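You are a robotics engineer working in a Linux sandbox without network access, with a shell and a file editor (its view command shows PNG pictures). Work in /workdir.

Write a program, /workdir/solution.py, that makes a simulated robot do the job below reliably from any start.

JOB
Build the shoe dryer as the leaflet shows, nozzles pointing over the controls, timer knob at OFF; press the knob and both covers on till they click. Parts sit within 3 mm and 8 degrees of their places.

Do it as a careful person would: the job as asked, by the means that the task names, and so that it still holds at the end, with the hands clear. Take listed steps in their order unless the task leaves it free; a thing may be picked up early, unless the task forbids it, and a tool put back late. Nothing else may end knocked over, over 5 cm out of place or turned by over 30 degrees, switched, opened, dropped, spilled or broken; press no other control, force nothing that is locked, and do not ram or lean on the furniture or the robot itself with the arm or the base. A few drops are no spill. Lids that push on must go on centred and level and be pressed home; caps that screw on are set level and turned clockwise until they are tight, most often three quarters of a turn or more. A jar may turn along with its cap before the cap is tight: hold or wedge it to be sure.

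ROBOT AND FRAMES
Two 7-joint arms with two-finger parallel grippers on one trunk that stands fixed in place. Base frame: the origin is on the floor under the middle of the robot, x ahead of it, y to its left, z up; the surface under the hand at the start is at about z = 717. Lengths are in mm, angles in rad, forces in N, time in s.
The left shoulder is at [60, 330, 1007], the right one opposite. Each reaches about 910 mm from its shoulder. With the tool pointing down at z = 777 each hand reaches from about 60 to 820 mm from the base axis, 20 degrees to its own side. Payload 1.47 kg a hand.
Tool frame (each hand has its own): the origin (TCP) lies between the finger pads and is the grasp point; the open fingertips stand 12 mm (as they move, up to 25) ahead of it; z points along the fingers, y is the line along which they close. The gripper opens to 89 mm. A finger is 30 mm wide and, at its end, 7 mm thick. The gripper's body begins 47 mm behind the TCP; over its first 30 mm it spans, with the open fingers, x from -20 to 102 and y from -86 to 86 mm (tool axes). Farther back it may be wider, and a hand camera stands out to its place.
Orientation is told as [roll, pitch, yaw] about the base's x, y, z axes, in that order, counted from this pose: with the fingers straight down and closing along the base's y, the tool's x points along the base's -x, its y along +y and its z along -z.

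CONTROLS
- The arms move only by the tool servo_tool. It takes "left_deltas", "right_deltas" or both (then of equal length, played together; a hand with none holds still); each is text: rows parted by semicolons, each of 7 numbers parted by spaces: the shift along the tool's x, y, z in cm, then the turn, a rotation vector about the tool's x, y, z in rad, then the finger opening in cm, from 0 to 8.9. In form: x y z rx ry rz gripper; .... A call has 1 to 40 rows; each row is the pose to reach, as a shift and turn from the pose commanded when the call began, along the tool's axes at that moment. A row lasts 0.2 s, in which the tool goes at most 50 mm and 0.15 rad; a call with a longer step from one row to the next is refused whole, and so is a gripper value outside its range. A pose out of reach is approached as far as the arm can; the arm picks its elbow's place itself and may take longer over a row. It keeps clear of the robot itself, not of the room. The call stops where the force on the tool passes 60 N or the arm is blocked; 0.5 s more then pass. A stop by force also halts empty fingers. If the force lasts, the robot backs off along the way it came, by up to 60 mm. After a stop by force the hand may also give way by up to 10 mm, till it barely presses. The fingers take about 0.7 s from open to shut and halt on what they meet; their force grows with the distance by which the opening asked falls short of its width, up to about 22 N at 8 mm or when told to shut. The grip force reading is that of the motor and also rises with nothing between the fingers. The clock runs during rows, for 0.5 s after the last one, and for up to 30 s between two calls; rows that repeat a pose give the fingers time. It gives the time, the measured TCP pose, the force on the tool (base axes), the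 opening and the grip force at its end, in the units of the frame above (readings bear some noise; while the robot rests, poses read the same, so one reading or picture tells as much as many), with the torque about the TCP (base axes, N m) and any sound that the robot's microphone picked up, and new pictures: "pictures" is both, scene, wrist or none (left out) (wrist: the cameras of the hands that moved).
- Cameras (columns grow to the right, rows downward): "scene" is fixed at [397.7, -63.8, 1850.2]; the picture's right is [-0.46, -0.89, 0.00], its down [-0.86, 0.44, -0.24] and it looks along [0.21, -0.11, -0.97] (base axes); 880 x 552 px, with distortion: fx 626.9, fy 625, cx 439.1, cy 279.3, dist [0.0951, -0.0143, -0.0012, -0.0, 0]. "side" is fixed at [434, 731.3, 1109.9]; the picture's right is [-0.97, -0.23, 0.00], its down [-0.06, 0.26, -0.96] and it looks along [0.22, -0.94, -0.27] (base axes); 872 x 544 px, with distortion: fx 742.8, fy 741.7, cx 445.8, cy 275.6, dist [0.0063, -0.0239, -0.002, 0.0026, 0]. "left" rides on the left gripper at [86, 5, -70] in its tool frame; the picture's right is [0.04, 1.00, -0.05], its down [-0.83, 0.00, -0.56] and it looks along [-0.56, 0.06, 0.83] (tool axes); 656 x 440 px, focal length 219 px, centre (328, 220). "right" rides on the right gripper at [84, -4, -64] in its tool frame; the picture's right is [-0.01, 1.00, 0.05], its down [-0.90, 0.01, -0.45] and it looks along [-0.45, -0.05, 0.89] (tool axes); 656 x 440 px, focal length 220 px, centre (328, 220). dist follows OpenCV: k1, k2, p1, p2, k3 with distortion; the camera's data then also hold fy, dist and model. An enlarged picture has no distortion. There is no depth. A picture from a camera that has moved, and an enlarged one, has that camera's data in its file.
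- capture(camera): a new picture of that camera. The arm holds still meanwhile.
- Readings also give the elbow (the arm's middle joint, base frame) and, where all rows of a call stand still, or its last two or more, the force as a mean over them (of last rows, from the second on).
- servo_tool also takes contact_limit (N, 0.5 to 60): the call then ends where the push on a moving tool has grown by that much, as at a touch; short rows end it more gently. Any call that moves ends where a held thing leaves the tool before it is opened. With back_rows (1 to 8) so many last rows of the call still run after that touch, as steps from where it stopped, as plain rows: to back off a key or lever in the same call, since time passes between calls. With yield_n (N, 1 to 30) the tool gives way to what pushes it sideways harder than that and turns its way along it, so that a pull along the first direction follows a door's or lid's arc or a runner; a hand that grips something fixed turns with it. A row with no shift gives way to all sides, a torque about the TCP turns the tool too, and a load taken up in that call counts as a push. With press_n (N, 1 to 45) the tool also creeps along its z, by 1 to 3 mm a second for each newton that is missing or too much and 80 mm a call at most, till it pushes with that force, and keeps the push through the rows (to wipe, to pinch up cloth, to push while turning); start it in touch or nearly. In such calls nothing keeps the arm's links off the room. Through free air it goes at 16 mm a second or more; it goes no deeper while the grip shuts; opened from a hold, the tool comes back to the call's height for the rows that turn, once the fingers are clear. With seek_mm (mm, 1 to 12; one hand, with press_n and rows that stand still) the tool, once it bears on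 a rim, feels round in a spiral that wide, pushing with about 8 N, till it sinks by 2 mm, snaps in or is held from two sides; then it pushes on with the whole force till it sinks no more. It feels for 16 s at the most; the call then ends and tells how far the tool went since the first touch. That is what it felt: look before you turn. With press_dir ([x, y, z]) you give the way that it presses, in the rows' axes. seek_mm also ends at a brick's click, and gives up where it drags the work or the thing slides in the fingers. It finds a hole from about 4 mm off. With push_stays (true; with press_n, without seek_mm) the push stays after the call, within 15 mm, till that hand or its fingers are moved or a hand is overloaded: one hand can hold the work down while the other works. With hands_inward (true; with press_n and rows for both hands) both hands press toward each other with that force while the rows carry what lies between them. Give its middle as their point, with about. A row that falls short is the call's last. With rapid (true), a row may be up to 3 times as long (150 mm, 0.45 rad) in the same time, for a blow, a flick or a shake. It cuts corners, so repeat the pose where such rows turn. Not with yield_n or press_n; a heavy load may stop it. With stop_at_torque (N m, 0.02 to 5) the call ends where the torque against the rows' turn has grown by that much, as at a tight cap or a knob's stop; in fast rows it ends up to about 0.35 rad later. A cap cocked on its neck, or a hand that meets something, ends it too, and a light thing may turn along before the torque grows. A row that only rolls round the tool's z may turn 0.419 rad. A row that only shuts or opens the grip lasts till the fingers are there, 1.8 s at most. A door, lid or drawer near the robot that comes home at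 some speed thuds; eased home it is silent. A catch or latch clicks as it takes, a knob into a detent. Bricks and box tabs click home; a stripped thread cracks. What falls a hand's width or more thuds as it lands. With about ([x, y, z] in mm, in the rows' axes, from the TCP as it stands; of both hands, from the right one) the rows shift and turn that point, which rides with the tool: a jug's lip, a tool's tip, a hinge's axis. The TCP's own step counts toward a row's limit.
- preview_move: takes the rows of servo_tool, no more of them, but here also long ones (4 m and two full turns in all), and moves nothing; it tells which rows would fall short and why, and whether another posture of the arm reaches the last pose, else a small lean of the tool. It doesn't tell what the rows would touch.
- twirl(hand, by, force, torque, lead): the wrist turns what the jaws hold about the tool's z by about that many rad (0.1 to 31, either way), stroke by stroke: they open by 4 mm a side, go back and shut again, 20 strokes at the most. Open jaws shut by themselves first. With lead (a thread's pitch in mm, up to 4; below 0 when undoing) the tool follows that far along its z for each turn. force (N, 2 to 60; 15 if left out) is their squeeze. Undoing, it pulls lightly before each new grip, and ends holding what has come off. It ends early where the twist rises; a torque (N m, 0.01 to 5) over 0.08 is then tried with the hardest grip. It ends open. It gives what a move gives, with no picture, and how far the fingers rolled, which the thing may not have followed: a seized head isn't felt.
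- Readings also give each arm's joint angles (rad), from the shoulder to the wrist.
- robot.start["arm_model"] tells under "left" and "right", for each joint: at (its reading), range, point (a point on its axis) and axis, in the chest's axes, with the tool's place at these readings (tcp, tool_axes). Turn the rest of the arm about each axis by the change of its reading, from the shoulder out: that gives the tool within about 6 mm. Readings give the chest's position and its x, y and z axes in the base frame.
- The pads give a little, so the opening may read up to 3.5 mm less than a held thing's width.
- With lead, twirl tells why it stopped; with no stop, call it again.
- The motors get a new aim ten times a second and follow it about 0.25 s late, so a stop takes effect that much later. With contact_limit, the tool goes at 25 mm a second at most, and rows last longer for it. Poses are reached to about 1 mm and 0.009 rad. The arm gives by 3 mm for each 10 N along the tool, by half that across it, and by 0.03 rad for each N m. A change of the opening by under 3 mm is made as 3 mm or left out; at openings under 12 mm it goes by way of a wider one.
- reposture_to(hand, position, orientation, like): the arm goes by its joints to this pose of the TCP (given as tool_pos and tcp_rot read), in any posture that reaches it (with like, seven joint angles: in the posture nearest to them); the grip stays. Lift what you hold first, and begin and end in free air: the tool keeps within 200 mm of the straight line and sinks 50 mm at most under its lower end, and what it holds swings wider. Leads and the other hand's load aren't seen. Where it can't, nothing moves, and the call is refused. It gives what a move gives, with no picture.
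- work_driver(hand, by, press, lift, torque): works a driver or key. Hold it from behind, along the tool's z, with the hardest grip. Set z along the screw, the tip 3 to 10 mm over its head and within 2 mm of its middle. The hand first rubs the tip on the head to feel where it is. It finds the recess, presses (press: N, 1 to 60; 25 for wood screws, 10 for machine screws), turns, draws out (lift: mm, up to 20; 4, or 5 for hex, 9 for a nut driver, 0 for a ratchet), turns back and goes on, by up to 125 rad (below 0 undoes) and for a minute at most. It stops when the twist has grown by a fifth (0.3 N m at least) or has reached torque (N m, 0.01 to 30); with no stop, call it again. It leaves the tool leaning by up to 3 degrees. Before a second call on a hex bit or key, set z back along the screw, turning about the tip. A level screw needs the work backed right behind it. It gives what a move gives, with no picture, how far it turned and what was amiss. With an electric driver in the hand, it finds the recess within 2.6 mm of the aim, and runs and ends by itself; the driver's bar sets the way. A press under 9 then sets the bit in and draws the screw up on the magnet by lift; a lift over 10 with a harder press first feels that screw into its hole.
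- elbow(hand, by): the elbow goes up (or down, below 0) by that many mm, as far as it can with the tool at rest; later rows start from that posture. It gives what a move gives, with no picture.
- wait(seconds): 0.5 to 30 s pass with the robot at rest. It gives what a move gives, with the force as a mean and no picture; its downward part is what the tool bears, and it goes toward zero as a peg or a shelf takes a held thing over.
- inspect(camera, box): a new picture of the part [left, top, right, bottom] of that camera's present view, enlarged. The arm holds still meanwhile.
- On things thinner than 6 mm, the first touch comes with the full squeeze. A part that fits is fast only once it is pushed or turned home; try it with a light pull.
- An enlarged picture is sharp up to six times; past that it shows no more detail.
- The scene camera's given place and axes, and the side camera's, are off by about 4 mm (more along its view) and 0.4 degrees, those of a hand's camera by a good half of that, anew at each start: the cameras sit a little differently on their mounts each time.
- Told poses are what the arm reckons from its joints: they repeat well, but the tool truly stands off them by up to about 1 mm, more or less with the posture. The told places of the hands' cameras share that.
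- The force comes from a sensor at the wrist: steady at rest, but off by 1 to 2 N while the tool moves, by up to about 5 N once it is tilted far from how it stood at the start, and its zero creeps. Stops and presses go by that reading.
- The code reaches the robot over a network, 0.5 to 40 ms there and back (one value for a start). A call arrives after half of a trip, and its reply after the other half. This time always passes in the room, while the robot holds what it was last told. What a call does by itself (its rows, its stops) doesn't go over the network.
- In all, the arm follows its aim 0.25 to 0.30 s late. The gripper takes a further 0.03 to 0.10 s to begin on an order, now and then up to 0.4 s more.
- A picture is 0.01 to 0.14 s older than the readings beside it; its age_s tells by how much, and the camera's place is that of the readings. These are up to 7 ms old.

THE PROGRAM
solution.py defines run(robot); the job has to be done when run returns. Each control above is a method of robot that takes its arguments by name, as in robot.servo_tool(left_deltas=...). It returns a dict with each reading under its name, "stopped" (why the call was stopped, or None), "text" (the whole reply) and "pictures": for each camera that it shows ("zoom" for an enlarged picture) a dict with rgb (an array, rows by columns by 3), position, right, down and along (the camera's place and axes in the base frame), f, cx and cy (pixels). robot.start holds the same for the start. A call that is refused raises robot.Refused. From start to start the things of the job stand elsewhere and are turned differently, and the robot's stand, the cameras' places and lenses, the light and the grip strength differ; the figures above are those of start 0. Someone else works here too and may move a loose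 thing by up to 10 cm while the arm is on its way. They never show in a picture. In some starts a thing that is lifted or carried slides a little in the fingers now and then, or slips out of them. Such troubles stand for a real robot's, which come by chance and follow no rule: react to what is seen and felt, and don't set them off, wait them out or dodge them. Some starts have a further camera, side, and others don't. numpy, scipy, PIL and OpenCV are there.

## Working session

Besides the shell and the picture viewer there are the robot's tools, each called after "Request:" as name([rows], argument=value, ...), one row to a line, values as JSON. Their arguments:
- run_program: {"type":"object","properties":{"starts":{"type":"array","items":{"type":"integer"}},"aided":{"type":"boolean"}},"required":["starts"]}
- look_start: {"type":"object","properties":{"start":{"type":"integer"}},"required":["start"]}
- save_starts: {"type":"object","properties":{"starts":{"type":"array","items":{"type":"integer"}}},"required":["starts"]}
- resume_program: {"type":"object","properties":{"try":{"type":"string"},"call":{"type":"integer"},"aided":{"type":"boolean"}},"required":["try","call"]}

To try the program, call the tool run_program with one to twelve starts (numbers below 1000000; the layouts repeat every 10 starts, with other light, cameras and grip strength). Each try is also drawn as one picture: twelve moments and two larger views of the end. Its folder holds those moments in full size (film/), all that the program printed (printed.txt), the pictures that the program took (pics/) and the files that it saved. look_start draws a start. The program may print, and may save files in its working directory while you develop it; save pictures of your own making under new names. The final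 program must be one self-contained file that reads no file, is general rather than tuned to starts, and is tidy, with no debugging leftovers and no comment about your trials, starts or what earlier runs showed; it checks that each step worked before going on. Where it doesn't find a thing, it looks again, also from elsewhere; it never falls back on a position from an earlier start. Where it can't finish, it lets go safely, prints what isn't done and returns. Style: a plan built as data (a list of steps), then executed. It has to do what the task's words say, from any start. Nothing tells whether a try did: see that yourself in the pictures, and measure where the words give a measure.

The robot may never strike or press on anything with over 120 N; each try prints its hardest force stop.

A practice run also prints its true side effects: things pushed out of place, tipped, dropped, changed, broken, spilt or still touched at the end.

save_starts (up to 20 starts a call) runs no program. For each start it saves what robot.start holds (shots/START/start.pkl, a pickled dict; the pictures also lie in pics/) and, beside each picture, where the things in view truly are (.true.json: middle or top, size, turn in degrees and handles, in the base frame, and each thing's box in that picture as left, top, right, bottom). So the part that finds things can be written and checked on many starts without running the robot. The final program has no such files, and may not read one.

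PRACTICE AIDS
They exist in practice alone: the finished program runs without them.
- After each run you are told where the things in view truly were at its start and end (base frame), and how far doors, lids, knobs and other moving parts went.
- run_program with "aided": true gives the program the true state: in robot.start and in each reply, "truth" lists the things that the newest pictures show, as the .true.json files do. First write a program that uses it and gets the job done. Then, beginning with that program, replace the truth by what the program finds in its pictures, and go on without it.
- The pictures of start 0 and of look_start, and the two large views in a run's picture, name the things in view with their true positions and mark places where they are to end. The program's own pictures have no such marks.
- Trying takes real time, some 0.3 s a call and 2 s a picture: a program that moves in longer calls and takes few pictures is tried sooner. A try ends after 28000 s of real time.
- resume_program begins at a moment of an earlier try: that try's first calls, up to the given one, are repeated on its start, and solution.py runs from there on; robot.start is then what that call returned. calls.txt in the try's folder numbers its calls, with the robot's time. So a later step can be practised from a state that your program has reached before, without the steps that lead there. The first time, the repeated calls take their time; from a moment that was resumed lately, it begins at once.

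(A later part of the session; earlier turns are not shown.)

```bash
cd /workdir && cat src/g_search.py src/h_room.py
```

```text
# ======================================================================================
# Finding parts in a picture
# ======================================================================================

EDGE_DIRECTIONS = 8
CELL = 1.5      # grid of the search


class Palette:
    """Tells the kit's colours apart for one camera, judged by the white base and the wooden board."""

    def __init__(self, photos, deck, board):
        def usual(points):
            pixels = [(photo, photo.project(points[photo.open_to(points)]).astype(int)) for photo in photos]
            return np.median(np.vstack([photo.rgb[at[:, 1], at[:, 0]] for photo, at in pixels]), 0)

        spread = np.array(list(itertools.product(np.linspace(-0.9, 0.9, 40), np.linspace(-0.9, 0.9, 20), [0])))
        bare = apply(board.pose, spread * [*board.half, 0])
        self.white = usual(apply(deck.pose, spread * [*deck.half, 0]))
        self.wood = hues(usual(bare[deck.beyond(bare).max(1) > 25]), self.white)

    def masks(self, rgb):
        red, blue, light = hues(rgb, self.white)
        warmth = (red - blue) / (self.wood[0] - self.wood[1])
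        masks = {"red": red > self.wood[0] + 0.2, "blue": blue - red > 0.5, "green": (red < -0.1) & (blue < -0.06)}
        dull = ~np.any(list(masks.values()), 0)
        plain = dull & (warmth < 0.5)
        return masks | {"wood": (warmth > 0.5) & (red < self.wood[0] + 0.3), "grey": plain, "white": plain & (light > -0.25),
                        "black": dull & (light < self.wood[2] - np.where(plain, 0.2, 0.5))}


def from_above(photo, region, grain):
    """The picture as the same camera would take it looking straight down on this level region."""
    flat = copy.copy(photo)
    flat.pose = pose(photo.eye, region.pose[:3, :3] * [1, -1, -1])
    flat.f = (photo.eye[2] - region.z) / grain
    flat.size = 2 * np.ceil(region.half / grain).astype(int)
    flat.centre = flat.size / 2 - flat.local(region.pose[:3, 3])[:2] / grain
    before, after = (np.array([[v.f, 0, v.centre[0]], [0, v.f, v.centre[1]], [0, 0, 1]]) for v in (photo, flat))
    warp = after @ flat.pose[:3, :3].T @ photo.pose[:3, :3] @ inv(before)
    flat.rgb = cv2.warpPerspective(photo.rgb, warp, tuple(flat.size), borderMode=cv2.BORDER_REPLICATE)
    flat._blurred = {}
    return flat


def silhouette(view, shape, T):
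    mask = np.zeros(view.size[::-1], np.uint8)
    triangles = apply(T, shape.triangles)
    for triangle in np.clip(view.project(triangles[(view.local(triangles)[..., 2] > 1).any(1)]), -2e4, 2e4):
        cv2.fillConvexPoly(mask, triangle.round().astype(np.int32), 1)
    return mask.astype(bool)


def credit(bench, kind, fit, photo):
    """How far a find is to be believed: by its edges, its colour, how much of it shows, and earlier looks."""
    points = apply(fit.pose, kind.shape.skin[::2])
    showing = photo.open_to(points, bench.bodies())
    if kind.colour in ("grey", "black"):
        backdrops = [thing.body for thing in bench.known() if thing.kind.colour in ("grey", "black")]
        showing &= photo.open_to(2 * points - photo.eye, backdrops)
    if not showing.any():
        return 0.0
    at = photo.project(points[showing]).round().astype(int)
    coloured = photo.palette.masks(photo.blurred(0.8)[at[:, 1], at[:, 0]])[kind.colour].mean()
    refuted = sum(kind is other and length(points.mean(0) - place) < 20 for other, place in bench.phantoms)
    edges = fit.support - 0.5 * max(fit.support - fit.weakest - 0.12, 0)
    return (edges * min(1, coloured + 0.3) * min(1, showing.mean() + (0.35 if kind.grips else 0.7))
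            - 0.08 * refuted - 0.05 * (not kind.lies_as_usual(fit.pose)))


def overlap(body, other):
    """The share of one body's skin that lies on or in the other."""
    (shape, T), (other_shape, other_T) = body, other
    into = inv(other_T) @ T
    if length(apply(into, shape.middle) - other_shape.middle) > shape.radius + other_shape.radius:
        return 0.0
    depth, distance, normals = other_shape.probe(apply(into, shape.skin[::3]))
    alike = np.sum(shape.skin_normals[::3] @ into[:3, :3].T * normals, 1) > 0.5
    return np.mean((depth > 1.5) | (alike & (distance < 4)))


class Search:
    """Tries a kind's outlines all over a region of one picture."""

    def __init__(self, bench, photo, region):
        self.bench, self.region = bench, region
        fine = from_above(photo, region, CELL / 2)
        self.view = from_above(photo, region, CELL)
        self.view.centre, self.view.size = fine.centre / 2, fine.size // 2
        image = fine.blurred(0.8)
        masks = photo.palette.masks(image)
        hidden = ~photo.shows(photo.project(fine.on_level(np.indices(fine.size).T, region.z)))
        hidden |= ~fine.rgb.any(2)
        for screen in photo.screens + bench.screens:
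            hidden |= silhouette(fine, *screen)
        for thing in bench.known():
            hidden |= silhouette(fine, *thing.body) & masks[thing.kind.colour]
        hidden = cv2.dilate(hidden.astype(np.uint8), disc(5)).astype(bool)
        tones = np.log(image + 18) @ OPPONENT.T
        dx, dy = (cv2.Sobel(tones, -1, *order, scale=0.2) for order in ((1, 0), (0, 1)))
        angles = np.arange(EDGE_DIRECTIONS) * np.pi / EDGE_DIRECTIONS
        rises = [length(dy * np.float32(np.cos(a)) - dx * np.float32(np.sin(a))) for a in angles]
        self.edges = []
        for k, rise in enumerate(rises):
            strength = np.maximum(rise - 1.5 * rises[k - EDGE_DIRECTIONS // 2], 0) * ~hidden
            clearness = cv2.GaussianBlur(cv2.dilate(strength ** 2 / (strength ** 2 + 0.05 ** 2), disc(5)), (0, 0), 1)
            self.edges.append(clearness[::2, ::2])
        self.edges, self.hidden = np.array(self.edges), hidden[::2, ::2]
        self.masks = {colour: (mask & ~hidden)[::2, ::2].astype(np.float32) for colour, mask in masks.items()}

    def evidence(self, kind):
        """Maps of the edges in each direction and of the kind's colour; and one of where both are."""
        coloured = self.masks[kind.colour]
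        layers = np.maximum([*(self.edges - 0.4 * self.edges.mean(0)), coloured], 0.45 * self.hidden).astype(np.float32)
        return np.pad(layers, ((0, 0), (0, 80), (0, 80))), self.edges.max(0) * cv2.dilate(coloured, disc(3))

    def guesses(self, kind, rests):
        """Poses at which the kind may lie, the likeliest first."""
        shape, view, span = kind.shape, self.view, int(1.6 * kind.shape.radius / CELL)
        layers, lively = self.evidence(kind)
        cells = pixels_of(cv2.blur(lively, (span, span)) > min(0.05, 1.7 / span))
        spots = view.on_level(cells, self.region.z)
        found = []
        for rest in rests:
            height = apply(rest, shape.corners)[:, 2].max()
            patch = np.clip(7 * (view.eye[2] - self.region.z) / height, 25, 160)
            patches = np.unique(np.floor(spots[:, :2] / patch), axis=0, return_inverse=True)[1].ravel()
            for number in np.unique(patches):
                here, middle = cells[patches == number], spots[patches == number].mean(0)
                for yaw in self.yaws(kind, rest):
                    T = pose(middle) @ spin(yaw) @ rest
                    scores = self.scores(layers, shape, T, here - view.project(middle))
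                    for _ in range(2):
                        best = scores.argmax()
                        found.append((scores[best], shifted(T, view.on_level(here[best], self.region.z) - middle)))
                        scores = scores * (length(here - here[best]) > 25 / CELL)
        guesses, nearby = [], pixels_of(disc(9)) - 4
        for score, T in sorted(found, key=lambda item: -item[0])[:300]:
            T = self.bench.laid(shape, T, view.eye)
            rivals = [other for other in guesses if length(apply(other, shape.middle) - apply(T, shape.middle)) < 18]
            if score > 0.3 and len(rivals) < 3 and all(gap(T, other)[1] > 0.4 for other in rivals):
                guesses.append(T)
                middle = apply(T, shape.middle)
                best = nearby[self.scores(layers, shape, T, nearby).argmax()]
                yield shifted(T, view.on_level(view.project(middle) + best, middle[2]) - middle)

    def tumbles(self, kind):
        """Poses, any way up, in which the kind may lean on something where most is unexplained; the likeliest first."""
        shape, view, bench, found = kind.shape, self.view, self.bench, []
        layers, lively = self.evidence(kind)
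        lively = cv2.GaussianBlur(lively, (0, 0), 0.4 * shape.radius / CELL, borderType=cv2.BORDER_CONSTANT)
        nearby = pixels_of(disc(1.1 * shape.radius / CELL))
        nearby -= nearby.max(0) // 2
        rolls = np.arange(0, 2 * np.pi, max(5 / shape.radius, 0.1))
        for _ in range(2):
            if lively.max() < 2.5 / shape.radius:
                break
            peak = pixels_of(lively == lively.max())[0]
            cv2.circle(lively, peak.astype(int), int(shape.radius / CELL), 0, -1)
            floor = bench.deck.z if bench.deck.beyond(view.on_level(peak, bench.deck.z)).max() < 0 else bench.board.z
            toward = -view.rays(peak)
            for side in kind.sides():
                turns = rot(np.outer(rolls, toward)) @ rot(swing(side, toward))
                heights = floor + 3 - ((shape.corners - shape.middle) @ turns[:, 2].T).min(0)
                poses = [pose(view.on_level(peak, z) - R @ shape.middle, R) for R, z in zip(turns, heights)]
                outline = self.outline(shape, poses[0])
                for T, z in zip(poses, heights):
                    scores = self.scores(layers, shape, T, nearby, outline)
                    found.append((scores.max(), T, peak + nearby[scores.argmax()], z))
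        guesses = []
        for score, T, pixel, z in sorted(found, key=lambda item: -item[0])[:300]:
            T = shifted(T, view.on_level(pixel, z) - apply(T, shape.middle))
            if score > 0.3 and all(np.dot(gap(T, other), (0.02, 1)) > 0.45 for other in guesses):
                guesses.append(T)
                yield T

    def yaws(self, kind, rest):
        upright = abs(rest[2, 2]) > 0.99
        period = 2 * np.pi / (kind.turns if upright or "tube" in kind.name else 1)
        if not kind.grips:
            return heading(self.bench.board.pose[:, 0]) + np.array([0, np.pi / 2])
        reach = length(apply(rest, kind.shape.corners)[:, :2]).max()
        return np.linspace(0, period, int(np.ceil(period / max(6 / reach, 0.15) - 0.3)), endpoint=False)

    def outline(self, shape, T):
        index, trust = shape.lines_seen(apply(inv(T), self.view.eye))
        return index[np.searchsorted(np.cumsum(trust), np.linspace(0, 0.999, 70) * trust.sum())]

    def scores(self, layers, shape, T, shifts, outline=None):
        index = self.outline(shape, T) if outline is None else outline
        points = apply(T, np.vstack([shape.points[index], shape.skin[:30]]))
        pixels = self.view.project(points)
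        along = self.view.project(points[:70] + shape.tangents[index] @ T[:3, :3].T) - pixels[:70]
        layer = np.r_[np.round(heading(along.T) * EDGE_DIRECTIONS / np.pi) % EDGE_DIRECTIONS, [EDGE_DIRECTIONS] * 30]
        steps = np.array([1, layers.shape[2]])
        offsets = np.round(pixels + shifts[0]) @ steps + layer * layers[0].size
        values = layers.take(offsets.astype(int)[:, None] + (np.round(shifts - shifts[0]) @ steps).astype(int), mode="clip")
        return values[:70].mean(0) * np.minimum(values[70:].mean(0) + 0.2, 1)


def rest_spring(shift=8.0, lift=4.0, tilt=10.0, yaw=20.0):
    return spring((shift, shift, lift), (tilt, tilt, yaw))


def fit_part(kind, T, photos, others, stiffness=None, reaches=(4, 3, 2, 1.5, 1, 0.7)):
    """Fits a part in these photos; a round one is also turned till its slot or mark fits."""
    shape, stiffness = kind.shape, rest_spring() if stiffness is None else stiffness
    crops = [crop for photo in photos if (crop := photo.crop(apply(T, shape.corners), 12 + 2 * reaches[0], 0.2))]
    others = [(s, P) for s, P in others if length(apply(P, s.middle) - T[:3, 3]) < s.radius + 200]
    fit = fit_shape(shape, T, crops, stiffness, others, reaches)
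    if kind.is_round and kind.turns < 24 and fit.support < 0.9:
        turns = np.arange(0, 2 * np.pi / kind.turns, min(0.2, 1.3 / kind.turns))
        supports = [marks_support(shape, fit.pose @ spin(angle), crops, others) for angle in turns]
        if max(supports) > supports[0] + 5:
            best = fit.pose @ spin(turns[np.argmax(supports)])
            fit = max(fit, fit_shape(shape, best, crops, stiffness, others, (2, 1.5, 1, 0.7)), key=lambda f: f.support)
    return fit


def marks_support(shape, T, photos, others):
    """How much length of those lines of a round part that move as it turns lies on edges."""
    moving = np.abs(np.sum(unit(shape.points * [1, 1, 0]) * shape.tangents, 1)) > 0.2
    lines = [photo.lines_of(shape, T, others) for photo in photos]
    fit = edge_support(shape, T, photos, [(index[moving[index]], trust[moving[index]]) for index, trust in lines], 1.2)
    return fit.support * fit.seen * (fit.seen > 15)


def fit_from_around(kind, T, photos, others, stiffness, more_offsets=()):
    """Like fit_part, but also from starts a little aside, as one edge is easily taken for the next."""
    best = Fit(T, -1.0)
    for offset in sorted([*itertools.product((0, 3.5, -3.5), (0, 3.5, -3.5), [0]), *more_offsets], key=length):
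        if best.support < 0.85:
            fit = fit_part(kind, shifted(T, offset), photos, others, stiffness)
            best = fit if fit.support > best.support + 0.02 else best
    return best


def fit_at_rest(bench, kind, T, photo, but=(), fitter=fit_part):
    """One camera tells height and tilt poorly, so those of T are kept unless others fit clearly better."""
    others = bench.bodies(but)
    fit = fitter(kind, T, [photo], others, rest_spring(lift=0.2, tilt=0.3, yaw=20 if kind.grips else 1))
    if kind.grips and fit.support < 0.88:
        free = fit_part(kind, T, [photo], others)
        if free.support > fit.support + 0.05:
            sight = photo.eye - free.pose[:3, 3]
            fit, fit.pose = free, shifted(free.pose, sight * bench.sunk(kind.shape, free.pose) / sight[2])
    return fit


def fit_leaning(bench, kind, T, photo):
    """Fits a part that may lean on others."""
    fit = fit_part(kind, T, [photo], bench.bodies(), rest_spring(lift=8, tilt=20), (6, 4, 3, 2, 1.5, 1, 0.7))
    if fit.support < 0.5:
        return fit
    return fit_from_around(kind, bench.settled(kind.shape, fit.pose, photo.eye), [photo], bench.bodies(), rest_spring(lift=2))


def find_missing(bench, photo, region, things, least=0.0):
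    """Looks in this region of the photo for those of the things whose place is not known."""
    search = None
    kinds = list(dict.fromkeys(thing.kind for thing in things))
    for unusual, kind in itertools.product((False, True), kinds):
        missing = [thing for thing in things if thing.kind is kind and thing.pose is None]
        if not missing:
< truncated lines 267-282 >
...oom_for(kind, fit.pose):
                missing.pop().pose, search = fit.pose, None


# ======================================================================================
# What stands where, and the ways between
# ======================================================================================

class Bench:
    """What is known of the work place."""

    def __init__(self, arms, board):
        self.arms, self.board = arms, board
        self.things, self.base = [], None
        self.screens = []                       # (shape, pose) of what hides parts but is none
        self.clutter = np.zeros((0, 3))         # points on things that are no part of the job
        self.open_ends = np.zeros(2, bool)      # whether the room was seen to go on beyond each end of the board
        self.phantoms = []                      # (kind, place) where a closer look showed nothing
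        self.mishaps = []                       # tool poses of the moves that failed since the last step was done
        (long, wide), ahead = board.half, board.pose
        self.unexplored = [Slab(ahead @ pose(place), np.array(half)) for *place, half in [
            (0, 0, 170, (long + 300, wide + 60)), (0, wide + 230, 300, (long + 300, 200)),
            (long + 170, 0, 320, (150, wide + 20)), (-long - 170, 0, 320, (150, wide + 20))]]

    @property
    def table(self):
        return self.board.z - BOARD_THICKNESS

    @property
    def deck(self):
        return Slab(self.base.pose, BASE_SIZE * self.base.kind.scale / 2)

    def laid(self, shape, T, eye):
        """From a rest on the board's plane to the true one on the same line of sight.

        That may be on the base, on the table, or tipped over the board's edge.
        """
        middle, corners = apply(T, shape.middle), apply(T, shape.corners)
        if self.deck.beyond(middle).max() < 0:
            T = shifted(T, Z * (self.deck.z - self.board.z))
        elif (beyond := self.board.beyond(middle)).max() > 0:
            outward = self.board.pose[:3, beyond.argmax()]
            outward = outward * np.sign(outward @ (middle - self.board.pose[:3, 3]))
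            edge = np.r_[middle[:2], self.board.z] - beyond.max() * outward
            foot = (corners[corners[:, 2] < self.board.z + 1] - edge) @ outward
            tipped = turned(T, np.cross(Z, outward) * BOARD_THICKNESS / max(foot.max(), 15), edge)
            T = tipped if foot.min() < -1 else shifted(T, -Z * BOARD_THICKNESS)
        now = apply(T, shape.middle)
        return shifted(T, eye + (middle - eye) * (now - eye)[2] / (middle - eye)[2] - now)

    def settled(self, shape, T, eye):
        """The lowest pose on the same line of sight at which the shape hardly reaches into anything."""
        points, middle = apply(T, shape.cloud), apply(T, shape.middle)
        rises = np.arange(self.table, self.deck.z + 45, 1.5) - points[:, 2].min()
        shifts = np.outer(rises, eye - middle) / (eye - middle)[2]
        points = points + shifts[:, None]
        depths = [-self.above_floor(points)]
        for other, P in self.bodies():
            if length((apply(P, other.middle) - middle)[:2]) < shape.radius + other.radius:
                depth, distance, _ = other.probe(apply(inv(P), points))
                depths.append(depth * (distance < 8))
        return shifted(T, shifts[np.argmin(np.maximum(np.max(depths, 0), 0).sum(1) + 0.7 * rises)])

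    def above_floor(self, points):
        """How far points are from the table, the board and the base's body."""
        free = np.minimum(points[..., 2] - self.table, self.board.distance(points))
        if self.base:
            scale = self.base.kind.scale
            in_well = scale * WELL_WIDTH / 2 - length(apply(inv(self.base.pose), points)[..., :2] - np.multiply(WELL, scale))
            free = np.minimum(free, np.maximum(self.deck.distance(points), in_well))
        return free

    def sunk(self, shape, T):
        """How deep a shape at this pose reaches into the board or the table."""
        corners = apply(T, shape.corners)
        return -np.minimum(corners[:, 2] - self.table, self.board.distance(corners)).min(initial=0)

    def known(self, but=()):
        return [thing for thing in self.things if thing.pose is not None and thing not in but]

    def bodies(self, but=()):
        return [thing.body for thing in self.known(but)]

    def loose(self):
        return [thing for thing in self.things if thing.kind.grips and not thing.fitted]

    def missing(self):
        return [thing for thing in self.loose() if thing.pose is None]

    def on_base(self):
        return [thing for thing in self.known() if self.deck.beyond(thing.middle).max() < 0]

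    def cloud_of(self, things):
        clouds = [apply(thing.pose, thing.kind.shape.cloud) for thing in self.known() if thing in things]
        return cKDTree(np.vstack([np.zeros((0, 3)), *clouds]))

    def move_base(self, T):
        """The base has been pushed; what stands on it has gone along."""
        change = T @ inv(self.base.pose)
        for thing in self.on_base():
            thing.pose = change @ thing.pose

    def has_room_for(self, kind, T):
        middle = apply(T, kind.shape.middle)
        if not kind.grips and (self.board.beyond(middle).max() > -10 or any(
                length((thing.middle - middle)[:2]) < 18 for thing in self.known() if thing.kind.name != "nozzle")):
            return False
        return all(overlap((kind.shape, T), body) < 0.25 for body in self.bodies())

    def note_leaflet(self, points):
        """The largest upright sheet among these points hides what its pictures would be taken for."""
        along = apply(inv(self.board.pose), points)[:, 0]
        self.open_ends = np.array([np.sum(sign * along > self.board.half[0] + 600) > 300 for sign in (-1, 1)])
        clusters = clusters_of(self.raised(points))
        if clusters and np.ptp((sheet := sheet_among(max(clusters, key=len)))[:, 2]) > 150:
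            self.screens = [(Shape([hull(sheet)], spacing=0), np.eye(4))]

    def raised(self, points):
        height, beyond = points[:, 2] - self.table, self.board.beyond(points).max(1)
        points = points[(height > np.where(beyond > 15, 16, 40)) & (height < 500) & (beyond < 400)]
        return points[thin_out(points, 4.0)]

    def note_clutter(self, points):
        """What stands up from the table and is no known thing has to be kept clear of, down to the table."""
        points = self.raised(points)
        known = cKDTree(np.vstack([apply(T, shape.cloud) for shape, T in self.bodies()]))
        skins = []
        for cluster in clusters_of(points[known.query(points)[0] > 16], reach=20, least=40):
            solid = Shape([hull(np.vstack([cluster, cluster * [1, 1, 0] + Z * self.table]))], spacing=0)
            skins.append(solid.scatter(10.0)[0])
            log('clutter', len(cluster), apply(inv(self.board.pose), cluster).min(0).round(), apply(inv(self.board.pose), cluster).max(0).round())  #DEV
        self.clutter, self.unexplored = np.vstack([np.zeros((0, 3)), *skins]), []


class Room:
    """What one arm has to keep clear of."""

    def __init__(self, bench, arm, but=()):
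        self.bench, self.arm = bench, arm
        points = np.vstack([np.zeros((0, 3))] + [apply(T, shape.cloud) for shape, T in bench.bodies(but)])
        other = next(a for a in bench.arms if a is not arm)
        centres, radii = other.balls(other.home[None], 30)
        clouds = [(points[bench.above_floor(points) > 1], 0), (bench.clutter, 12), (centres[0, radii > 10], 55)]
        self.trees = [(cKDTree(cloud, balanced_tree=False), margin) for cloud, margin in clouds if len(cloud)]
        self.along = bench.board.pose[:3, 0]
        centres, radii = arm.balls(arm.home[None], 30)
        free = [(centres[0] @ self.along, radii + 30), (bench.board.corners() @ self.along, 150)]
        free += [(thing.middle @ self.along, 85) for thing in bench.known()]
        self.walls = np.array([min(np.min(at - room) for at, room in free), max(np.max(at + room) for at, room in free)])
        self.walls += bench.open_ends * [-200, 200]

    def clearance(self, centres, radii, enough=14.0):
        """The free space round each ball, up to enough; the floor is left out."""
        radii = np.broadcast_to(radii, centres.shape[:-1])
        along = centres @ self.along
        free = np.min([along - self.walls[0], self.walls[1] - along,
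                       *(slab.distance(centres) for slab in self.bench.unexplored)], 0)
        for tree, margin in self.trees:
            near = length(np.clip(centres, tree.mins, tree.maxes) - centres) < radii + margin + enough
            for group in (near & (radii <= 15), near & (radii > 15)):
                if group.any():
                    found = tree.query(centres[group], distance_upper_bound=radii[group].max() + margin + enough)[0]
                    free[group] = np.minimum(free[group], found - margin)
        return np.minimum(free - radii, enough)

    def freedom(self, poses, opening, load=None):
        """The least free space round the hand at each pose. The load is points in the tool frame."""
        centres, radii = self.arm.balls(poses, opening)
        if load is not None:
            carried = np.einsum("nij,pj->npi", poses[:, :3, :3], load) + poses[:, None, :3, 3]
            centres, radii = np.hstack([centres, carried]), np.r_[radii, np.ones(len(load))]
        return np.minimum(self.clearance(centres, radii), self.bench.above_floor(centres) - radii).min(1)

    def route(self, start, goal, opening, load=None):
        """Tool poses along a clear way; None if there is none."""
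        if way := self.hop(start, goal, opening, load):
            return way
        out, into = (self.way_out(T, opening, load) for T in (start, goal))
        drawn_back = [self.arm.at_ease(heading(T[:3, 3] - self.arm.shoulder)) for T in (start, goal)]
        for stops in ([], drawn_back[:1], drawn_back[1:], drawn_back):
            hops = [self.hop(A, B, opening, load) for A, B in itertools.pairwise([out, *stops, into])]
            if all(hops):
                return [*stroke(start, out, 10), *itertools.chain(*hops), *stroke(into, goal, 10)]
        return None

    def way_out(self, T, opening, load):
        """The roomiest pose close by that is reached on a straight way which gets no tighter."""
        shifts = np.vstack([BALL, -T[:3, 2]])[:, None] * np.arange(0, 81, 5)[:, None]
        poses = shifted(np.tile(T, (shifts[..., 0].size, 1, 1)), shifts.reshape(-1, 3))
        free = np.where(np.isfinite(self.arm.strain(poses, 1.5)), self.freedom(poses, opening, load), -99).reshape(len(shifts), -1)
        reached = np.cumprod(free > min(free[0, 0], 5) - 0.7, 1)
        return poses[np.argmax(99 * reached + free + 0.05 * shifts[..., 2] - 0.01 * length(shifts))]

    def hop(self, start, goal, opening, load):
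        """Tool poses along a low, clear way that goes up, across and down; None if there is none."""
        ends = np.array([start[:3, 3], goal[:3, 3]])
        inward = unit((self.arm.shoulder - ends) * [1, 1, 0])
        spare = np.maximum(length((ends - self.arm.shoulder)[:, :2]) - 560, 0)
        at_ends = np.minimum(self.freedom(np.array([start, goal]), opening, load), 3) - 4
        detours = sorted(itertools.product((0, 25, 50, 80, 115, 155, 200, 260), (0, 35, 80, 140, 220)),
                         key=lambda detour: detour[0] + 0.7 * detour[1])
        tight = None
        for rise, pull in detours:
            stops = [start, *(shifted(end, way * min(pull, most) + Z * max(0, ends[:, 2].min() + rise - end[2, 3]))
                              for end, way, most in zip((start, goal), inward, spare)), goal]
            for laps in (0, 1, -1):
                legs = [leg for leg in zip(stops, stops[1:], (0, 2 * np.pi * laps, 0))
                        if leg[0] is stops[1] or gap(*leg[:2])[0] > 0.01]
                poses = np.vstack([stroke(A, B, 14, 0.1, extra) for A, B, extra in legs])
                if np.isinf(self.arm.strain(poses, leeway=1.0)[2:]).any():
                    continue
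                needed = np.min(at_ends + 0.25 * length(poses[:, None, :3, 3] - ends), 1)
                for part in (slice(1, None, 4), slice(None)):
                    free = self.freedom(poses[part], opening, load)
                    margin = free[free < needed[part]].min(initial=np.inf)
                    if margin < (12 if tight else 4):
                        break
                else:
                    tight = [T for A, B, extra in legs for T in stroke(A, B, extra_yaw=extra)]
                    if margin >= 12:
                        return tight
                break
        return tight

    def viewpoints(self, target, distances, sight, opening, bonus):
        """Free tool poses from which the hand's camera sees the target, the best first.

        The sight is the line of sight in the tool frame; the bonus rates lines of sight and rotations.
        """
        arm = self.arm
        azimuth = heading(target - arm.shoulder)
        leans = [np.zeros(3)] + [-angle * rot(Z * (azimuth + aside))[:, 1]
                                 for angle in (0.3, 0.6, 0.85) for aside in (-1.6, -0.8, 0, 0.8, 1.6)]
        turns = np.array([rot(lean) @ rot(Z * yaw) @ TOOL_DOWN for lean in leans for yaw in np.arange(12) * np.pi / 6])
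        away = np.repeat(distances, len(turns))
        poses = np.tile(np.eye(4), (len(away), 1, 1))
        poses[:, :3, :3] = turns = np.tile(turns, (len(distances), 1, 1))
        sights = turns @ sight
        poses[:, :3, 3] = target - away[:, None] * sights - turns @ arm.mount[:3, 3]
        cost = arm.strain(poses) + away / 150 + 0.3 * np.abs(arm.posture(poses)["roll"]) - bonus(sights, turns)
        bodies = [(shape, inv(T)) for shape, T in self.bench.bodies() if length(apply(T, shape.middle) - target) > 20]
        for k in np.argsort(cost)[:np.isfinite(cost).sum()]:
            eye, near = target - away[k] * sights[k], target - 15 * sights[k]
            if self.freedom(poses[k:k + 1], opening)[0] >= 13 and not any(
                    shape.hides(apply(back, eye), apply(back, [near]))[0] for shape, back in bodies):
                yield poses[k]


def travel(bench, arm, goal, opening=None):
    """Takes the tool to the goal by a clear way, with the other arm at rest."""
    if goal is not arm.home:
        rest(bench, [other for other in bench.arms if other is not arm])
    cloud = arm.load and arm.load.kind.shape.cloud
    load = apply(arm.load_pose, cloud[thin_out(cloud, 6.0)]) if arm.load else None
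    way = Room(bench, arm, (arm.load,)).route(arm.aim, goal, arm.opening if opening is None else opening, load)
    if stop := arm.cruise(way, opening) if way else "there is no clear way":
        raise Trouble(f"the {arm.side} hand did not get there: {stop}")


def rest(bench, arms):
    for arm in arms:
        if gap(arm.pose, arm.home)[0] > 15:
            travel(bench, arm, arm.home, 30)
```

```bash
cd /workdir && cat src/i_steps.py src/j_plan.py
```

```text
# ======================================================================================
# The leaflet's steps
# ======================================================================================

@dataclass(eq=False)
class Step:
    picture: int            # the leaflet's number; steps of one picture may be done in any order
    part: str
    place: tuple            # of the part's foot, in the base's frame
    depth: float            # how far it goes into or over what takes it
    clicks: bool = False
    thing: Thing = None     # the part that sits there

    @property
    def done(self):
        return self.thing is not None and self.thing.fitted

    def seat(self, base):
        return base.pose @ pose(np.multiply(self.place, base.kind.scale))


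def leaflet_steps():
    tubes = list(zip(["long tube", "long tube", "short tube", "short tube"], SPIGOTS))
    lowest_first = [tubes[k] for k in (2, 3, 1, 0)]
    return [
        Step(2, "cedar block", (*POCKET, -POCKET_DEPTH), POCKET_DEPTH),
        Step(2, "fan wheel", (*WELL, -WELL_DEPTH), WELL_DEPTH),
        Step(3, "air filter", (*WELL, -FILTER_PLUG), FILTER_PLUG),
        Step(4, "timer knob", (*SHAFT, 0), 10, clicks=True),
        Step(4, "cedar cover", (*POCKET, 0), 13, clicks=True),
        Step(4, "intake cover", (*WELL, 0), 12, clicks=True),
        *(Step(5, "drip cup", (*at, 0), SPIGOT_HEIGHT) for at in (SPIGOTS[k] for k in (2, 1, 3, 0))),
        *(Step(6, name, (*at, CUP_FLOOR), SPIGOT_HEIGHT - CUP_FLOOR) for name, at in lowest_first),
        *(Step(7, "nozzle", (*at, CUP_FLOOR + TUBE_LENGTH[name] - NOZZLE_PLUG), NOZZLE_PLUG) for name, at in lowest_first),
    ]


def due_steps(steps):
    """The open steps of the first picture that has any."""
    first = min(step.picture for step in steps if not step.done)
    return [step for step in steps if step.picture == first and not step.done]


# ======================================================================================
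# Choosing grasps, and places at which to take a part anew
# ======================================================================================

STAND_OFF = 45.0        # the straight way to a grasp
MOST_LEAN = 1.1
MOVE_COST = 2.5


@dataclass(eq=False)
class Spot:
    """A pose of a part that is reached, and left, straight up and down."""
    pose: np.ndarray
    depth: float = 0.0      # how far the part is in or over something else there
    cost: float = 0.0
    host: Thing = None      # what takes the part there
    step: Step = None       # the leaflet's step that puts it there
    short: float = 0.0      # how far above its seat the part is let go
    fall: np.ndarray = None     # the way that the part is to tip over once it is let go
    drag: np.ndarray = None     # the way that the part is drawn along as a rake, and not let go

    @property
    def rise(self):
        return max(self.depth + 12, 25)

    @property
    def offsets(self):
        """Places, from the spot, that the part passes through."""
        down = [Z * self.rise * share for share in (0, 0.5, 1)]
        return down if self.drag is None else down + [self.drag * k / 4 for k in (1, 2, 3, 4)] + [self.drag + down[-1]]

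    @property
    def end(self):
        return shifted(self.pose, -Z * self.short)


@dataclass
class Move:
    thing: Thing
    arm: Arm
    grasp: np.ndarray       # the tool's pose in the part's frame
    width: float
    source: Spot
    target: Spot
    openings: tuple         # for taking and for letting go
    cost: float             # of all moves still to come
    goals: list


def grasps_on(kind, grip):
    """For every pitch, the few best places of the pads on these faces: (tool pose, cost)."""
    width, centre = kind.scale * grip.width, grip.axis * Z * kind.shape.middle
    side, up = (axis for axis in (X, Y, Z) if not axis @ grip.axis)
    face = kind.scale * np.array([u * side + v * up for u in np.unique(np.linspace(*grip.across, 13))
                                  for v in np.unique(np.linspace(*grip.height, 13))])
    aside, bite = np.array(list(itertools.product(range(-14, 15, 2), (5, 6, 7, 8, 9, 10, 12, 14, 17, 21, 26)))).T
    frame = pose(np.multiply(grip.origin, kind.scale), rot(X * grip.slant))
    cloud, rests, reach = apply(inv(frame), kind.shape.cloud), np.array(kind.rests) @ frame, fingertips(width)
    wider = np.abs((cloud - centre) @ grip.axis) > width / 2 + 0.5 + grip.slant
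    for pitch in np.radians(np.arange(0, 360, 10)):
        ahead = np.sin(pitch) * side - np.cos(pitch) * up
        across = np.cross(grip.axis, ahead)
        tips = centre + np.outer(face.mean(0) @ across + aside, across) + np.outer((face @ ahead).min() + bite, ahead)

        def under_pads(points, inset):
            beside, behind = (tips @ across)[:, None] - points @ across, (tips @ ahead)[:, None] - points @ ahead
            return (np.abs(beside) < PAD_HALF_WIDTH - 2 * inset) & (behind > inset) & (behind < PAD_LENGTH - 4 * inset)

        extent = np.array([length(np.ptp(face[held], axis=0)) if held.any() else 0 for held in under_pads(face, 1.5)])
        able = (extent > 4) & ~under_pads(cloud[wider], -1).any(1) & (tips @ ahead - (cloud @ ahead).min() < reach + 38)
        costs = 0.5 * (7 / np.maximum(extent, 1)) ** 2 + (3 / bite) ** 2 + (aside / 25) ** 2
        corners = tips[:, None] + np.outer([-PAD_HALF_WIDTH, PAD_HALF_WIDTH], across)
        heights = [apply(rest, corners)[..., 2].min(1) for rest in rests if -rest[2, :3] @ ahead > np.cos(MOST_LEAN)]
        choices = [able & (bite <= 10), able & np.all(np.array(heights) > 1.9, 0)]
        choices += [able & (height > least) for height in heights for least in (1.9, 4.6, 7, POCKET_DEPTH + 2, 18)]
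        for k in {np.where(choice, costs, np.inf).argmin() for choice in choices if choice.any()}:
            yield frame @ pose(tips[k] - reach * ahead, np.column_stack([across, grip.axis, ahead])), costs[k]


@functools.cache
def grasps_of(kind, skewed):
    """All grasps of a kind: (the tool's pose in its frame, width, cost, skew)."""
    found = []
    for grip in kind.grips:
        width = kind.scale * grip.width
        for T, cost in grasps_on(kind, grip):
            if kind.is_round:
                found += [(spin(angle) @ T, width, cost, 0) for angle in np.arange(24) * np.pi / 12]
            else:
                for skew in (0, -0.2, 0.2, -0.4, 0.4) if skewed else (0,):
                    aslant = T @ turned(np.eye(4), X * skew, [0, -np.sign(skew) * width / 2, fingertips(width)])
                    found += [(aslant @ spin(flip), width, cost + 8 * abs(skew), skew) for flip in (0, np.pi)]
    return found


class Planner:
    """Finds the cheapest chain of moves that takes a thing to one of the goals, by way of stations."""

    def __init__(self, bench, thing, goals, stations=(), skewed=False, without=()):
        self.bench, self.thing = bench, thing
        self.rooms = [Room(bench, arm, (thing, *without)) for arm in bench.arms]
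        self.spots, self.goals = [Spot(thing.pose, 18), *stations, *goals], len(goals)
        self.others = [other for other in bench.known((thing, *without)) if other.kind.grips]
        held = [(inv(thing.pose) @ arm.pose, arm.opening, 0, 0) for arm in bench.arms if arm.load is thing]
        self.grasps, self.widths, self.grasp_costs, self.skews = map(np.array, zip(*held, *grasps_of(thing.kind, skewed)))
        every = np.ones(len(self.grasps), bool)
        wanted = [every if stations else np.isfinite(self.rough_costs(arm, self.spots[0], every)) for arm in bench.arms]
        self.costs = np.array([[self.rough_costs(arm, spot, which) for spot in self.spots]
                               for arm, which in zip(bench.arms, wanted)])
        self.openings = np.zeros(self.costs.shape)
        turns = thing.pose[:3, :3] @ self.grasps[:, :3, :3]
        for hand, arm in enumerate(bench.arms):
            if length(arm.pose[:3, 3] - thing.middle) < 150:
                self.costs[hand, 0] -= 0.5 * (length(rotvec(turns @ arm.pose[:3, :3].T)) < 0.12)
            if held:
                self.costs[hand, 0] = np.inf
            if arm.load is thing:
                self.costs[hand, 0, 0], self.openings[hand, 0, 0] = 0, arm.opening

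    def rough_costs(self, arm, spot, wanted):
        """What each grasp costs at this spot, as far as reach and the floor tell."""
        lean = np.arccos(np.clip(-self.grasps[:, :3, 2] @ spot.pose[2, :3], -1, 1))
        flanges = apply(spot.pose, self.grasps[:, :3, 3] - arm.tool_length * self.grasps[:, :3, 2])
        numbers = np.flatnonzero(wanted & (lean < MOST_LEAN) & ((self.skews == 0) | (spot.step is None))
                                 & (length(flanges - arm.shoulder) < arm.upper_arm + arm.forearm + arm.wrist_offset))
        poses, costs = spot.pose @ self.grasps[numbers], np.full(len(lean), np.inf)
        tips = poses[:, :3, 3] + fingertips(self.widths[numbers])[:, None] * poses[:, :3, 2]
        able = np.all([self.bench.above_floor(tips + side * PAD_HALF_WIDTH * poses[:, :3, 0]) > 1.2 for side in (1, -1)], 0)
        poses, numbers = poses[able], numbers[able]
        strains = [arm.strain(poses), arm.strain(shifted(poses, Z * spot.rise), 0.5), arm.strain(poses @ pose(-Z * STAND_OFF), 0.5)]
        costs[numbers] = np.max(strains, 0) + 0.8 * lean[numbers] ** 2 + 0.4
        for T in self.bench.mishaps:
            costs[numbers] += 3 * ((length((poses - T)[:, :3, 3]) < 60) & (np.sum(poses[:, :3, :3] * T[:3, :3], (1, 2)) > 2.75))
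        return costs

    def check(self, hand, place, numbers):
        """Puts in the true costs of these grasps, by the room that the hand has, and the best openings."""
        room, spot = self.rooms[hand], self.spots[place]
        poses, widths = spot.pose @ self.grasps[numbers], self.widths[numbers]

        def risk(offsets, openings):
            way = np.vstack([shifted(poses, offset) for offset in offsets])
            centres, radii = room.arm.balls(way, np.tile(openings, len(offsets)))
            things, floor = (free.reshape(len(offsets), len(poses), -1).min(0)
                             for free in (room.clearance(centres, radii), self.bench.above_floor(centres) - radii))
            tip = radii < 6
            shares = np.array([1.0 / np.maximum(floor[:, tip].min(1), 0.01), 1.0 / np.maximum(things[:, tip].min(1), 0.01),
                               3.0 / np.maximum(np.minimum(things, floor)[:, ~tip].min(1), 0.01)])
            return np.where(shares.max(0) > 1, np.inf, [0.6, 4, 3] @ shares ** 2)

        closed = risk(spot.offsets, widths)
        extras = [(16, 0), (10, 0.2), (6, 0.9)] if place < len(self.spots) - self.goals else [(9, 0), (5, 0.3)]
        sizes = np.minimum([widths + extra + 25 * np.abs(self.skews[numbers]) for extra, _ in extras], WIDE_OPEN)
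        opened = np.array([cost + risk([-back * poses[:, :3, 2] for back in (0, 20, STAND_OFF)], size)
                           for size, (_, cost) in zip(sizes, extras)])
        self.costs[hand, place, numbers] += np.maximum(closed, opened.min(0)) - 0.4
        self.openings[hand, place, numbers] = sizes[opened.argmin(0), np.arange(len(poses))]

    def is_covered(self):
        """Whether something lies on the thing or hangs over it."""
        shape, T = self.thing.body
        upper = apply(T, shape.skin[shape.skin_normals @ T[2, :3] > 0.5])
        way = np.vstack([upper + Z * up for up in np.arange(4, self.spots[0].rise, 4)])
        return np.sum(self.bench.cloud_of(self.others).query(way, distance_upper_bound=2)[0] < 2) > 8

    def spot_costs(self):
        """A seat with a loose part in the way is of no use."""
        loose, cloud = self.bench.cloud_of([other for other in self.others if not other.fitted]), self.thing.kind.shape.cloud
        ways = [apply(spot.end, cloud[::3]) + np.array(spot.offsets)[:, None] for spot in self.spots]
        return np.array([np.inf if spot.step and loose.query(way, distance_upper_bound=3)[0].min() < 3 else spot.cost
                         for spot, way in zip(self.spots, ways)])

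    def first_move(self, most=4):
        if self.is_covered():
            return None
        spot_costs, first_goal = self.spot_costs(), len(self.spots) - self.goals
        for attempt in range(120):
            costs = self.costs + (self.openings == 0) * 0.01 * attempt
            reached, layers = np.r_[0, np.full(len(self.spots) - 1, np.inf)], []
            for _ in range(most if first_goal > 1 else 1):
                taken = costs[:, :first_goal] + reached[:first_goal, None] + self.grasp_costs + MOVE_COST
                put = costs + taken.min(1)[:, None] + spot_costs[:, None]
                reached = put.min((0, 2))
                layers.append((taken, put, reached))
            totals = np.array([layer[2][first_goal:] for layer in layers])
            if np.isinf(totals.min()):
                return None
            count, goal = np.unravel_index(totals.argmin(), totals.shape)
            source, unchecked = first_goal + goal, False
            for taken, put, _ in layers[count::-1]:
                target = source
                hand, number = np.unravel_index(put[:, target].argmin(), put[:, target].shape)
                source = taken[hand, :, number].argmin()
                for place in (source, target):
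                    if self.openings[hand, place, number] == 0:
                        worth = self.costs[hand, source] + self.costs[hand, target] + self.grasp_costs
                        open_ones = np.flatnonzero(np.isfinite(worth) & (self.openings[hand, place] == 0))
                        self.check(hand, place, np.union1d(open_ones[np.argsort(worth[open_ones])[:10 + attempt]], [number]))
                        unchecked = True
            if not unchecked:
                return Move(self.thing, self.bench.arms[hand], self.grasps[number], self.widths[number],
                            self.spots[0], self.spots[target], tuple(self.openings[hand, [0, target], number]),
                            totals.min(), self.spots[first_goal:])
        return None


def goals_for(step, steps, base, kind):
    """The spots at which a part is right for this step. A fan may be let go once it is on its spindle."""
    below = [other.thing for other in steps if other.picture < step.picture and other.place[:2] == step.place[:2]]
    host = below[-1] if kind.name == "nozzle" else base
    alike = [spin(angle) for angle in np.arange(kind.turns) * 2 * np.pi / kind.turns]
    if kind.name in TUBE_LENGTH:
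        alike += [turned(T, X * np.pi, kind.shape.middle) for T in alike]
    shorts = (6, 9, 12, 15) if kind.name == "fan wheel" else (0,)
    return [Spot(shifted(step.seat(base) @ T, Z * short), step.depth * kind.scale - short, 0.15 * short, host, step, short)
            for T in alike for short in shorts]


def spots_on_board(bench, kind, rests, but=()):
    """These rests, turned all ways, at roomy places for the left arm, for the right one and for both."""
    board = bench.board
    grid = apply(board.pose, list(itertools.product(*(np.arange(45 - half, half - 44, 15) for half in board.half), [0])))
    others = [apply(T, shape.cloud) for shape, T in bench.bodies(but)]
    room = cKDTree(np.vstack(others + [bench.clutter])[:, :2]).query(grid[:, :2])[0]
    reaches = np.array([length((grid - arm.shoulder)[:, :2]) for arm in bench.arms])
    worth = np.minimum(room, 75) + 0.3 * np.minimum(-board.beyond(grid).max(1), 80)
    places = {np.argmax(worth - 0.4 * np.maximum(reach - 600, 0) - 0.02 * length(grid - board.pose[:3, 3]))
              for reach in (*reaches, reaches.max(0))}
    spans = [length(apply(rest, kind.shape.corners)[:, :2]).max() for rest in rests]
    return [Spot(pose(grid[k]) @ spin(yaw) @ rest, cost=(25 / (room[k] - span + 10)) ** 2)
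            for k in places for rest, span in zip(rests, spans) if room[k] > span + 4
            for yaw in heading(board.pose[:, 0]) + np.arange(8) * np.pi / 4]


def stations_for(bench, thing, at_need=False, away_from=None):
    """Spots at which the thing stays put: on the board, and for a nozzle also in the free holders.

    At need it may also be let go a little above the board.
    """
    kind, upright = thing.kind, thing.pose[2, 2] > 0.8
    if kind.name == "nozzle":
        rests = kind.rests[1:len(kind.usual)] if kind.lies_as_usual(thing.pose) else kind.rests[1:]
    elif upright:
        rests = kind.rests[:1]
    elif kind.is_round:
        rests = kind.rests[:1] + [kind.rests[2] @ spin(angle) for angle in np.arange(8) * np.pi / 4]
    else:
        rests = kind.rests
    stations = spots_on_board(bench, kind, rests, () if away_from else (thing,))
    stations += [Spot(shifted(spot.pose, Z * 12), cost=spot.cost + 3, short=12) for spot in stations if at_need]
    if kind.name == "nozzle":
        parts = bench.cloud_of([other for other in bench.known((thing,)) if other.kind.name != "holder"])
        spots = [Spot(holder.pose @ spin(yaw), HOLDER_HEIGHT, 0.3, holder)
                 for holder in bench.known() if holder.kind.name == "holder" for yaw in (0, np.pi)]
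        stations += [spot for spot in spots if parts.query(apply(spot.pose, kind.shape.cloud))[0].min() > 4]
    return [spot for spot in stations if not away_from or length(spot.pose[:3, 3] - away_from.middle) > 130]


def tipping_spots(bench, thing):
    """Spots from which a thing that lies on an awkward side tips over onto a handy one, once let go."""
    kind, spots = thing.kind, []
    handy = kind.rests[1 if kind.name == "nozzle" else 0][:3, :3]
    if handy[2] @ thing.pose[2, :3] > 0.7:
        return spots
    for axis in (X, Y, -X, -Y):
        heights = [apply(kind.grounded(rot(axis * np.radians(k)) @ handy), kind.shape.weight_at)[2] for k in range(90)]
        balance = np.radians(np.cumprod(np.diff(heights) > 0).sum())
        for share in (0.4, 0.54, 0.61, 0.68):
            tilted = rot(axis * share * balance) @ handy
            spots += [Spot(spot.pose, cost=spot.cost + 6 * share, fall=np.cross(Z, spot.pose[:3, :3] @ tilted.T @ axis))
                      for spot in spots_on_board(bench, kind, [kind.grounded(tilted)], (thing,))]
    return spots


def best_move(bench, things, goals, without=()):
    """The first move of the cheapest chain for any of the things; stations and skewed grasps only at need."""
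    moves = []
    for fair, with_stations, skewed in [(0, False, False), (7, True, False), (np.inf, True, True)]:
        if goals and all(move.cost > fair for move in moves):
            planners = (Planner(bench, thing, goals, stations_for(bench, thing, skewed) if with_stations else (),
                                skewed, without) for thing in things if not (skewed and thing.kind.is_round))
            moves += filter(None, (planner.first_move() for planner in planners))
    return min(moves, key=lambda move: move.cost, default=None)


def clearing_move(bench, thing, plan, depth=2):
    """A move that takes away a neighbour of the thing which spoils the plan. The plan takes the things to leave out."""
    neighbours = sorted((other for other in bench.known((thing,)) if other in bench.loose()),
                        key=lambda other: length((other.middle - thing.middle)[:2]))[:5]
    if not depth or not neighbours or not plan(neighbours):
        return None
    for other in neighbours[::-1]:
        fewer = [blocker for blocker in neighbours if blocker is not other]
        if fewer and plan(fewer):
            neighbours = fewer
    for blocker in neighbours:
        away = functools.partial(best_move, bench, [blocker], stations_for(bench, blocker, True, thing))
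        if move := away(()) or clearing_move(bench, blocker, away, depth - 1):
            return move
    return None


def spare_reach(bench, kind, T):
    """How much farther an arm could stretch at the nearest grasp of a part at this pose."""
    tools = T @ np.array([grasp for grasp, *_ in grasps_of(kind, False)])
    return max(arm.posture(tools[tools[:, 2, 2] < -0.7])["slack"].max(initial=-200) for arm in bench.arms)


def nearest_to_rake(body, rake, T):
    """The point of a body that is nearest to a rake at T, and the way from the rake to it."""
    points = apply(body[1], body[0].cloud)
    local = apply(inv(T), points)
    gaps = local - np.clip(local, rake.shape.corners.min(0), rake.shape.corners.max(0))
    k = length(gaps).argmin()
    return points[k], T[:3, :3] @ gaps[k]


def raked(thing, rake, T, ahead):
    """Where a thing lies after every 12 mm that a rake is drawn ahead from T: (distance, pose)."""
    shape, P = thing.body
    for distance in range(2, 97, 2):
        at, normal = nearest_to_rake((shape, P), rake, shifted(T, ahead * (distance - 5)))
        centre, push = apply(P, shape.weight_at), unit(unit(normal * [1, 1, 0]) + 0.4 * ahead)
        turn = np.cross(at - centre, push)[2] / (0.7 * shape.radius)
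        step = max(5 - length(normal), 0) / (1 + turn ** 2)
        P = shifted(turned(P, Z * step * turn / (0.7 * shape.radius), centre), step * push)
        if distance % 12 == 0:
            yield distance, P


def raking_spots(bench, thing, rake, without):
    """Spots behind a thing from which a rake pushes it to where it is nearer or has more room, never off the board."""
    shape, start = thing.body
    others = cKDTree(np.vstack([apply(T, other.cloud) for other, T in bench.bodies((thing, *without))] + [bench.clutter]))
    inward = heading(min((arm.shoulder - thing.middle for arm in bench.arms), key=length))

    def room(cloud, T):
        return np.minimum(others.query(apply(T, cloud[::3]), distance_upper_bound=40)[0], 40)

    def overhang(T):
        return np.maximum(bench.board.beyond(apply(T, shape.middle)), -40)

    def worth(T):
        return (room(shape.cloud, T).mean() + min(spare_reach(bench, thing.kind, T), 70)
                - overhang(T).sum() - 2 * bench.sunk(shape, T))

    spots, at_present = [], worth(start)
    angles = np.radians([0, 15, -15, 30, -30, 45, -45, 65, -65, 90, -90])
    for angle, aside, tilt in itertools.product(angles, (0, 22, -22, 34, -34), (0.3, 0.5, 0.7, 0.9)):
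        ahead, across, _ = rot(Z * (inward + angle)).T
        T = shifted(rake.grounded(rot(Z * inward) @ rot(Y * tilt) @ rot(Z * np.pi / 2)), Z * (bench.board.z + 3))
        to_thing = thing.middle + aside * across - T[:3, 3]
        T = shifted(T, to_thing - T[:3, 2] * to_thing[2] / T[2, 2])
        while length(nearest_to_rake(thing.body, rake, T)[1]) < 6:
            T = shifted(T, -2 * ahead)
        for distance, P in raked(thing, rake, T, ahead):
            if (np.any(overhang(P) > np.maximum(overhang(start) + 3, -15))
                    or room(shape.cloud, P).min() < min(room(shape.cloud, start).min(), 7) - 2):
                break
            if (gain := worth(P) - at_present - 0.1 * distance) > 2:
                cost = 500 / gain + tilt + 10 * angle ** 2
                spots.append(Spot(T, thing.corners[:, 2].max() - bench.board.z, cost, short=3, drag=ahead * distance))
    free = (spot for spot in sorted(spots, key=lambda spot: spot.cost)
            if all(room(rake.shape.cloud, shifted(spot.pose, offset)).min() > 8 for offset in spot.offsets))
    return [replace(spot, pose=spot.pose @ spin(yaw)) for spot in itertools.islice(free, 60) for yaw in (0, np.pi)]


def raking_move(bench, thing, without):
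    """A move in which a long tube serves as a rake for the thing."""
    rakes = [other for other in bench.known((thing,)) if other.kind.name == "long tube"]
    rakes = [rake for rake in rakes if not rake.fitted] or rakes
    return rakes and best_move(bench, rakes, raking_spots(bench, thing, rakes[0].kind, without), without)


def is_stranded(bench, thing, steps):
    """Whether no hand could take the thing once all the other parts are fitted."""
    kinds, later = {other.kind.name: other.kind for other in bench.things}, copy.copy(bench)
    later.things = [other for other in bench.things if not other.kind.grips]
    later.things += [Thing(kinds[step.part], step.seat(bench.base), True) for step in steps]
    places = stations_for(later, thing, True)
    return not any(Planner(later, thing, places, (), skewed).first_move() for skewed in (False, True))


def remedies(bench, thing, goals):
    """Moves that make a thing easier to take to the goals, the most direct first; None for each that cannot be made."""
    direct, tipping = (functools.partial(best_move, bench, [thing], spots) for spots in (goals, tipping_spots(bench, thing)))
    raking = functools.partial(raking_move, bench, thing)
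    yield tipping(())
    yield clearing_move(bench, thing, direct) or clearing_move(bench, thing, tipping)
    yield raking(()) or clearing_move(bench, thing, raking)


def touch_on(bench, thing):
    """The easiest way to lay an edge of the shut fingertips level on the thing's top: the arm and the tool's pose."""
    cloud = apply(thing.pose, thing.kind.shape.skin)
    crown = cloud[cloud[:, 2] > cloud[:, 2].max() - 2]
    top = crown.mean(0) if thing.kind.name == "nozzle" else np.r_[thing.middle[:2], crown[:, 2].mean()]
    tips, found = oblong(2 * PAD_HALF_WIDTH, 14, fingertips(0)), []
    for axis, lean, yaw in itertools.product((X, Y), 0.15 * np.arange(-6, 7), np.arange(24) * np.pi / 12):
        R = rot(Z * yaw) @ TOOL_DOWN @ rot(axis * lean)
        corners = tips @ R.T
        found.append((pose(top - corners[corners[:, 2] < corners[:, 2].min() + 0.1].mean(0), R), abs(lean)))
    poses, leans = map(np.array, zip(*found))
    costs = np.array([2 * arm.strain(poses, 1.0) + arm.strain(shifted(poses, Z * 10), 1.0)
                      + 3 * leans + length(arm.shoulder - top) / 40
                      + 0.3 * length(rotvec(poses[:, :3, :3] @ arm.pose[:3, :3].T)) for arm in bench.arms])
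    rooms = [Room(bench, arm, (thing,)) for arm in bench.arms]
    for hand, k in zip(*np.unravel_index(np.argsort(costs, None)[:np.isfinite(costs).sum()], costs.shape)):
        if rooms[hand].freedom(np.array([shifted(poses[k], Z * up) for up in (8, 25)]), 0).min() > 6:
            return bench.arms[hand], poses[k]
    raise Trouble(f"the fingers cannot get on top of the {thing.kind.name}")
```

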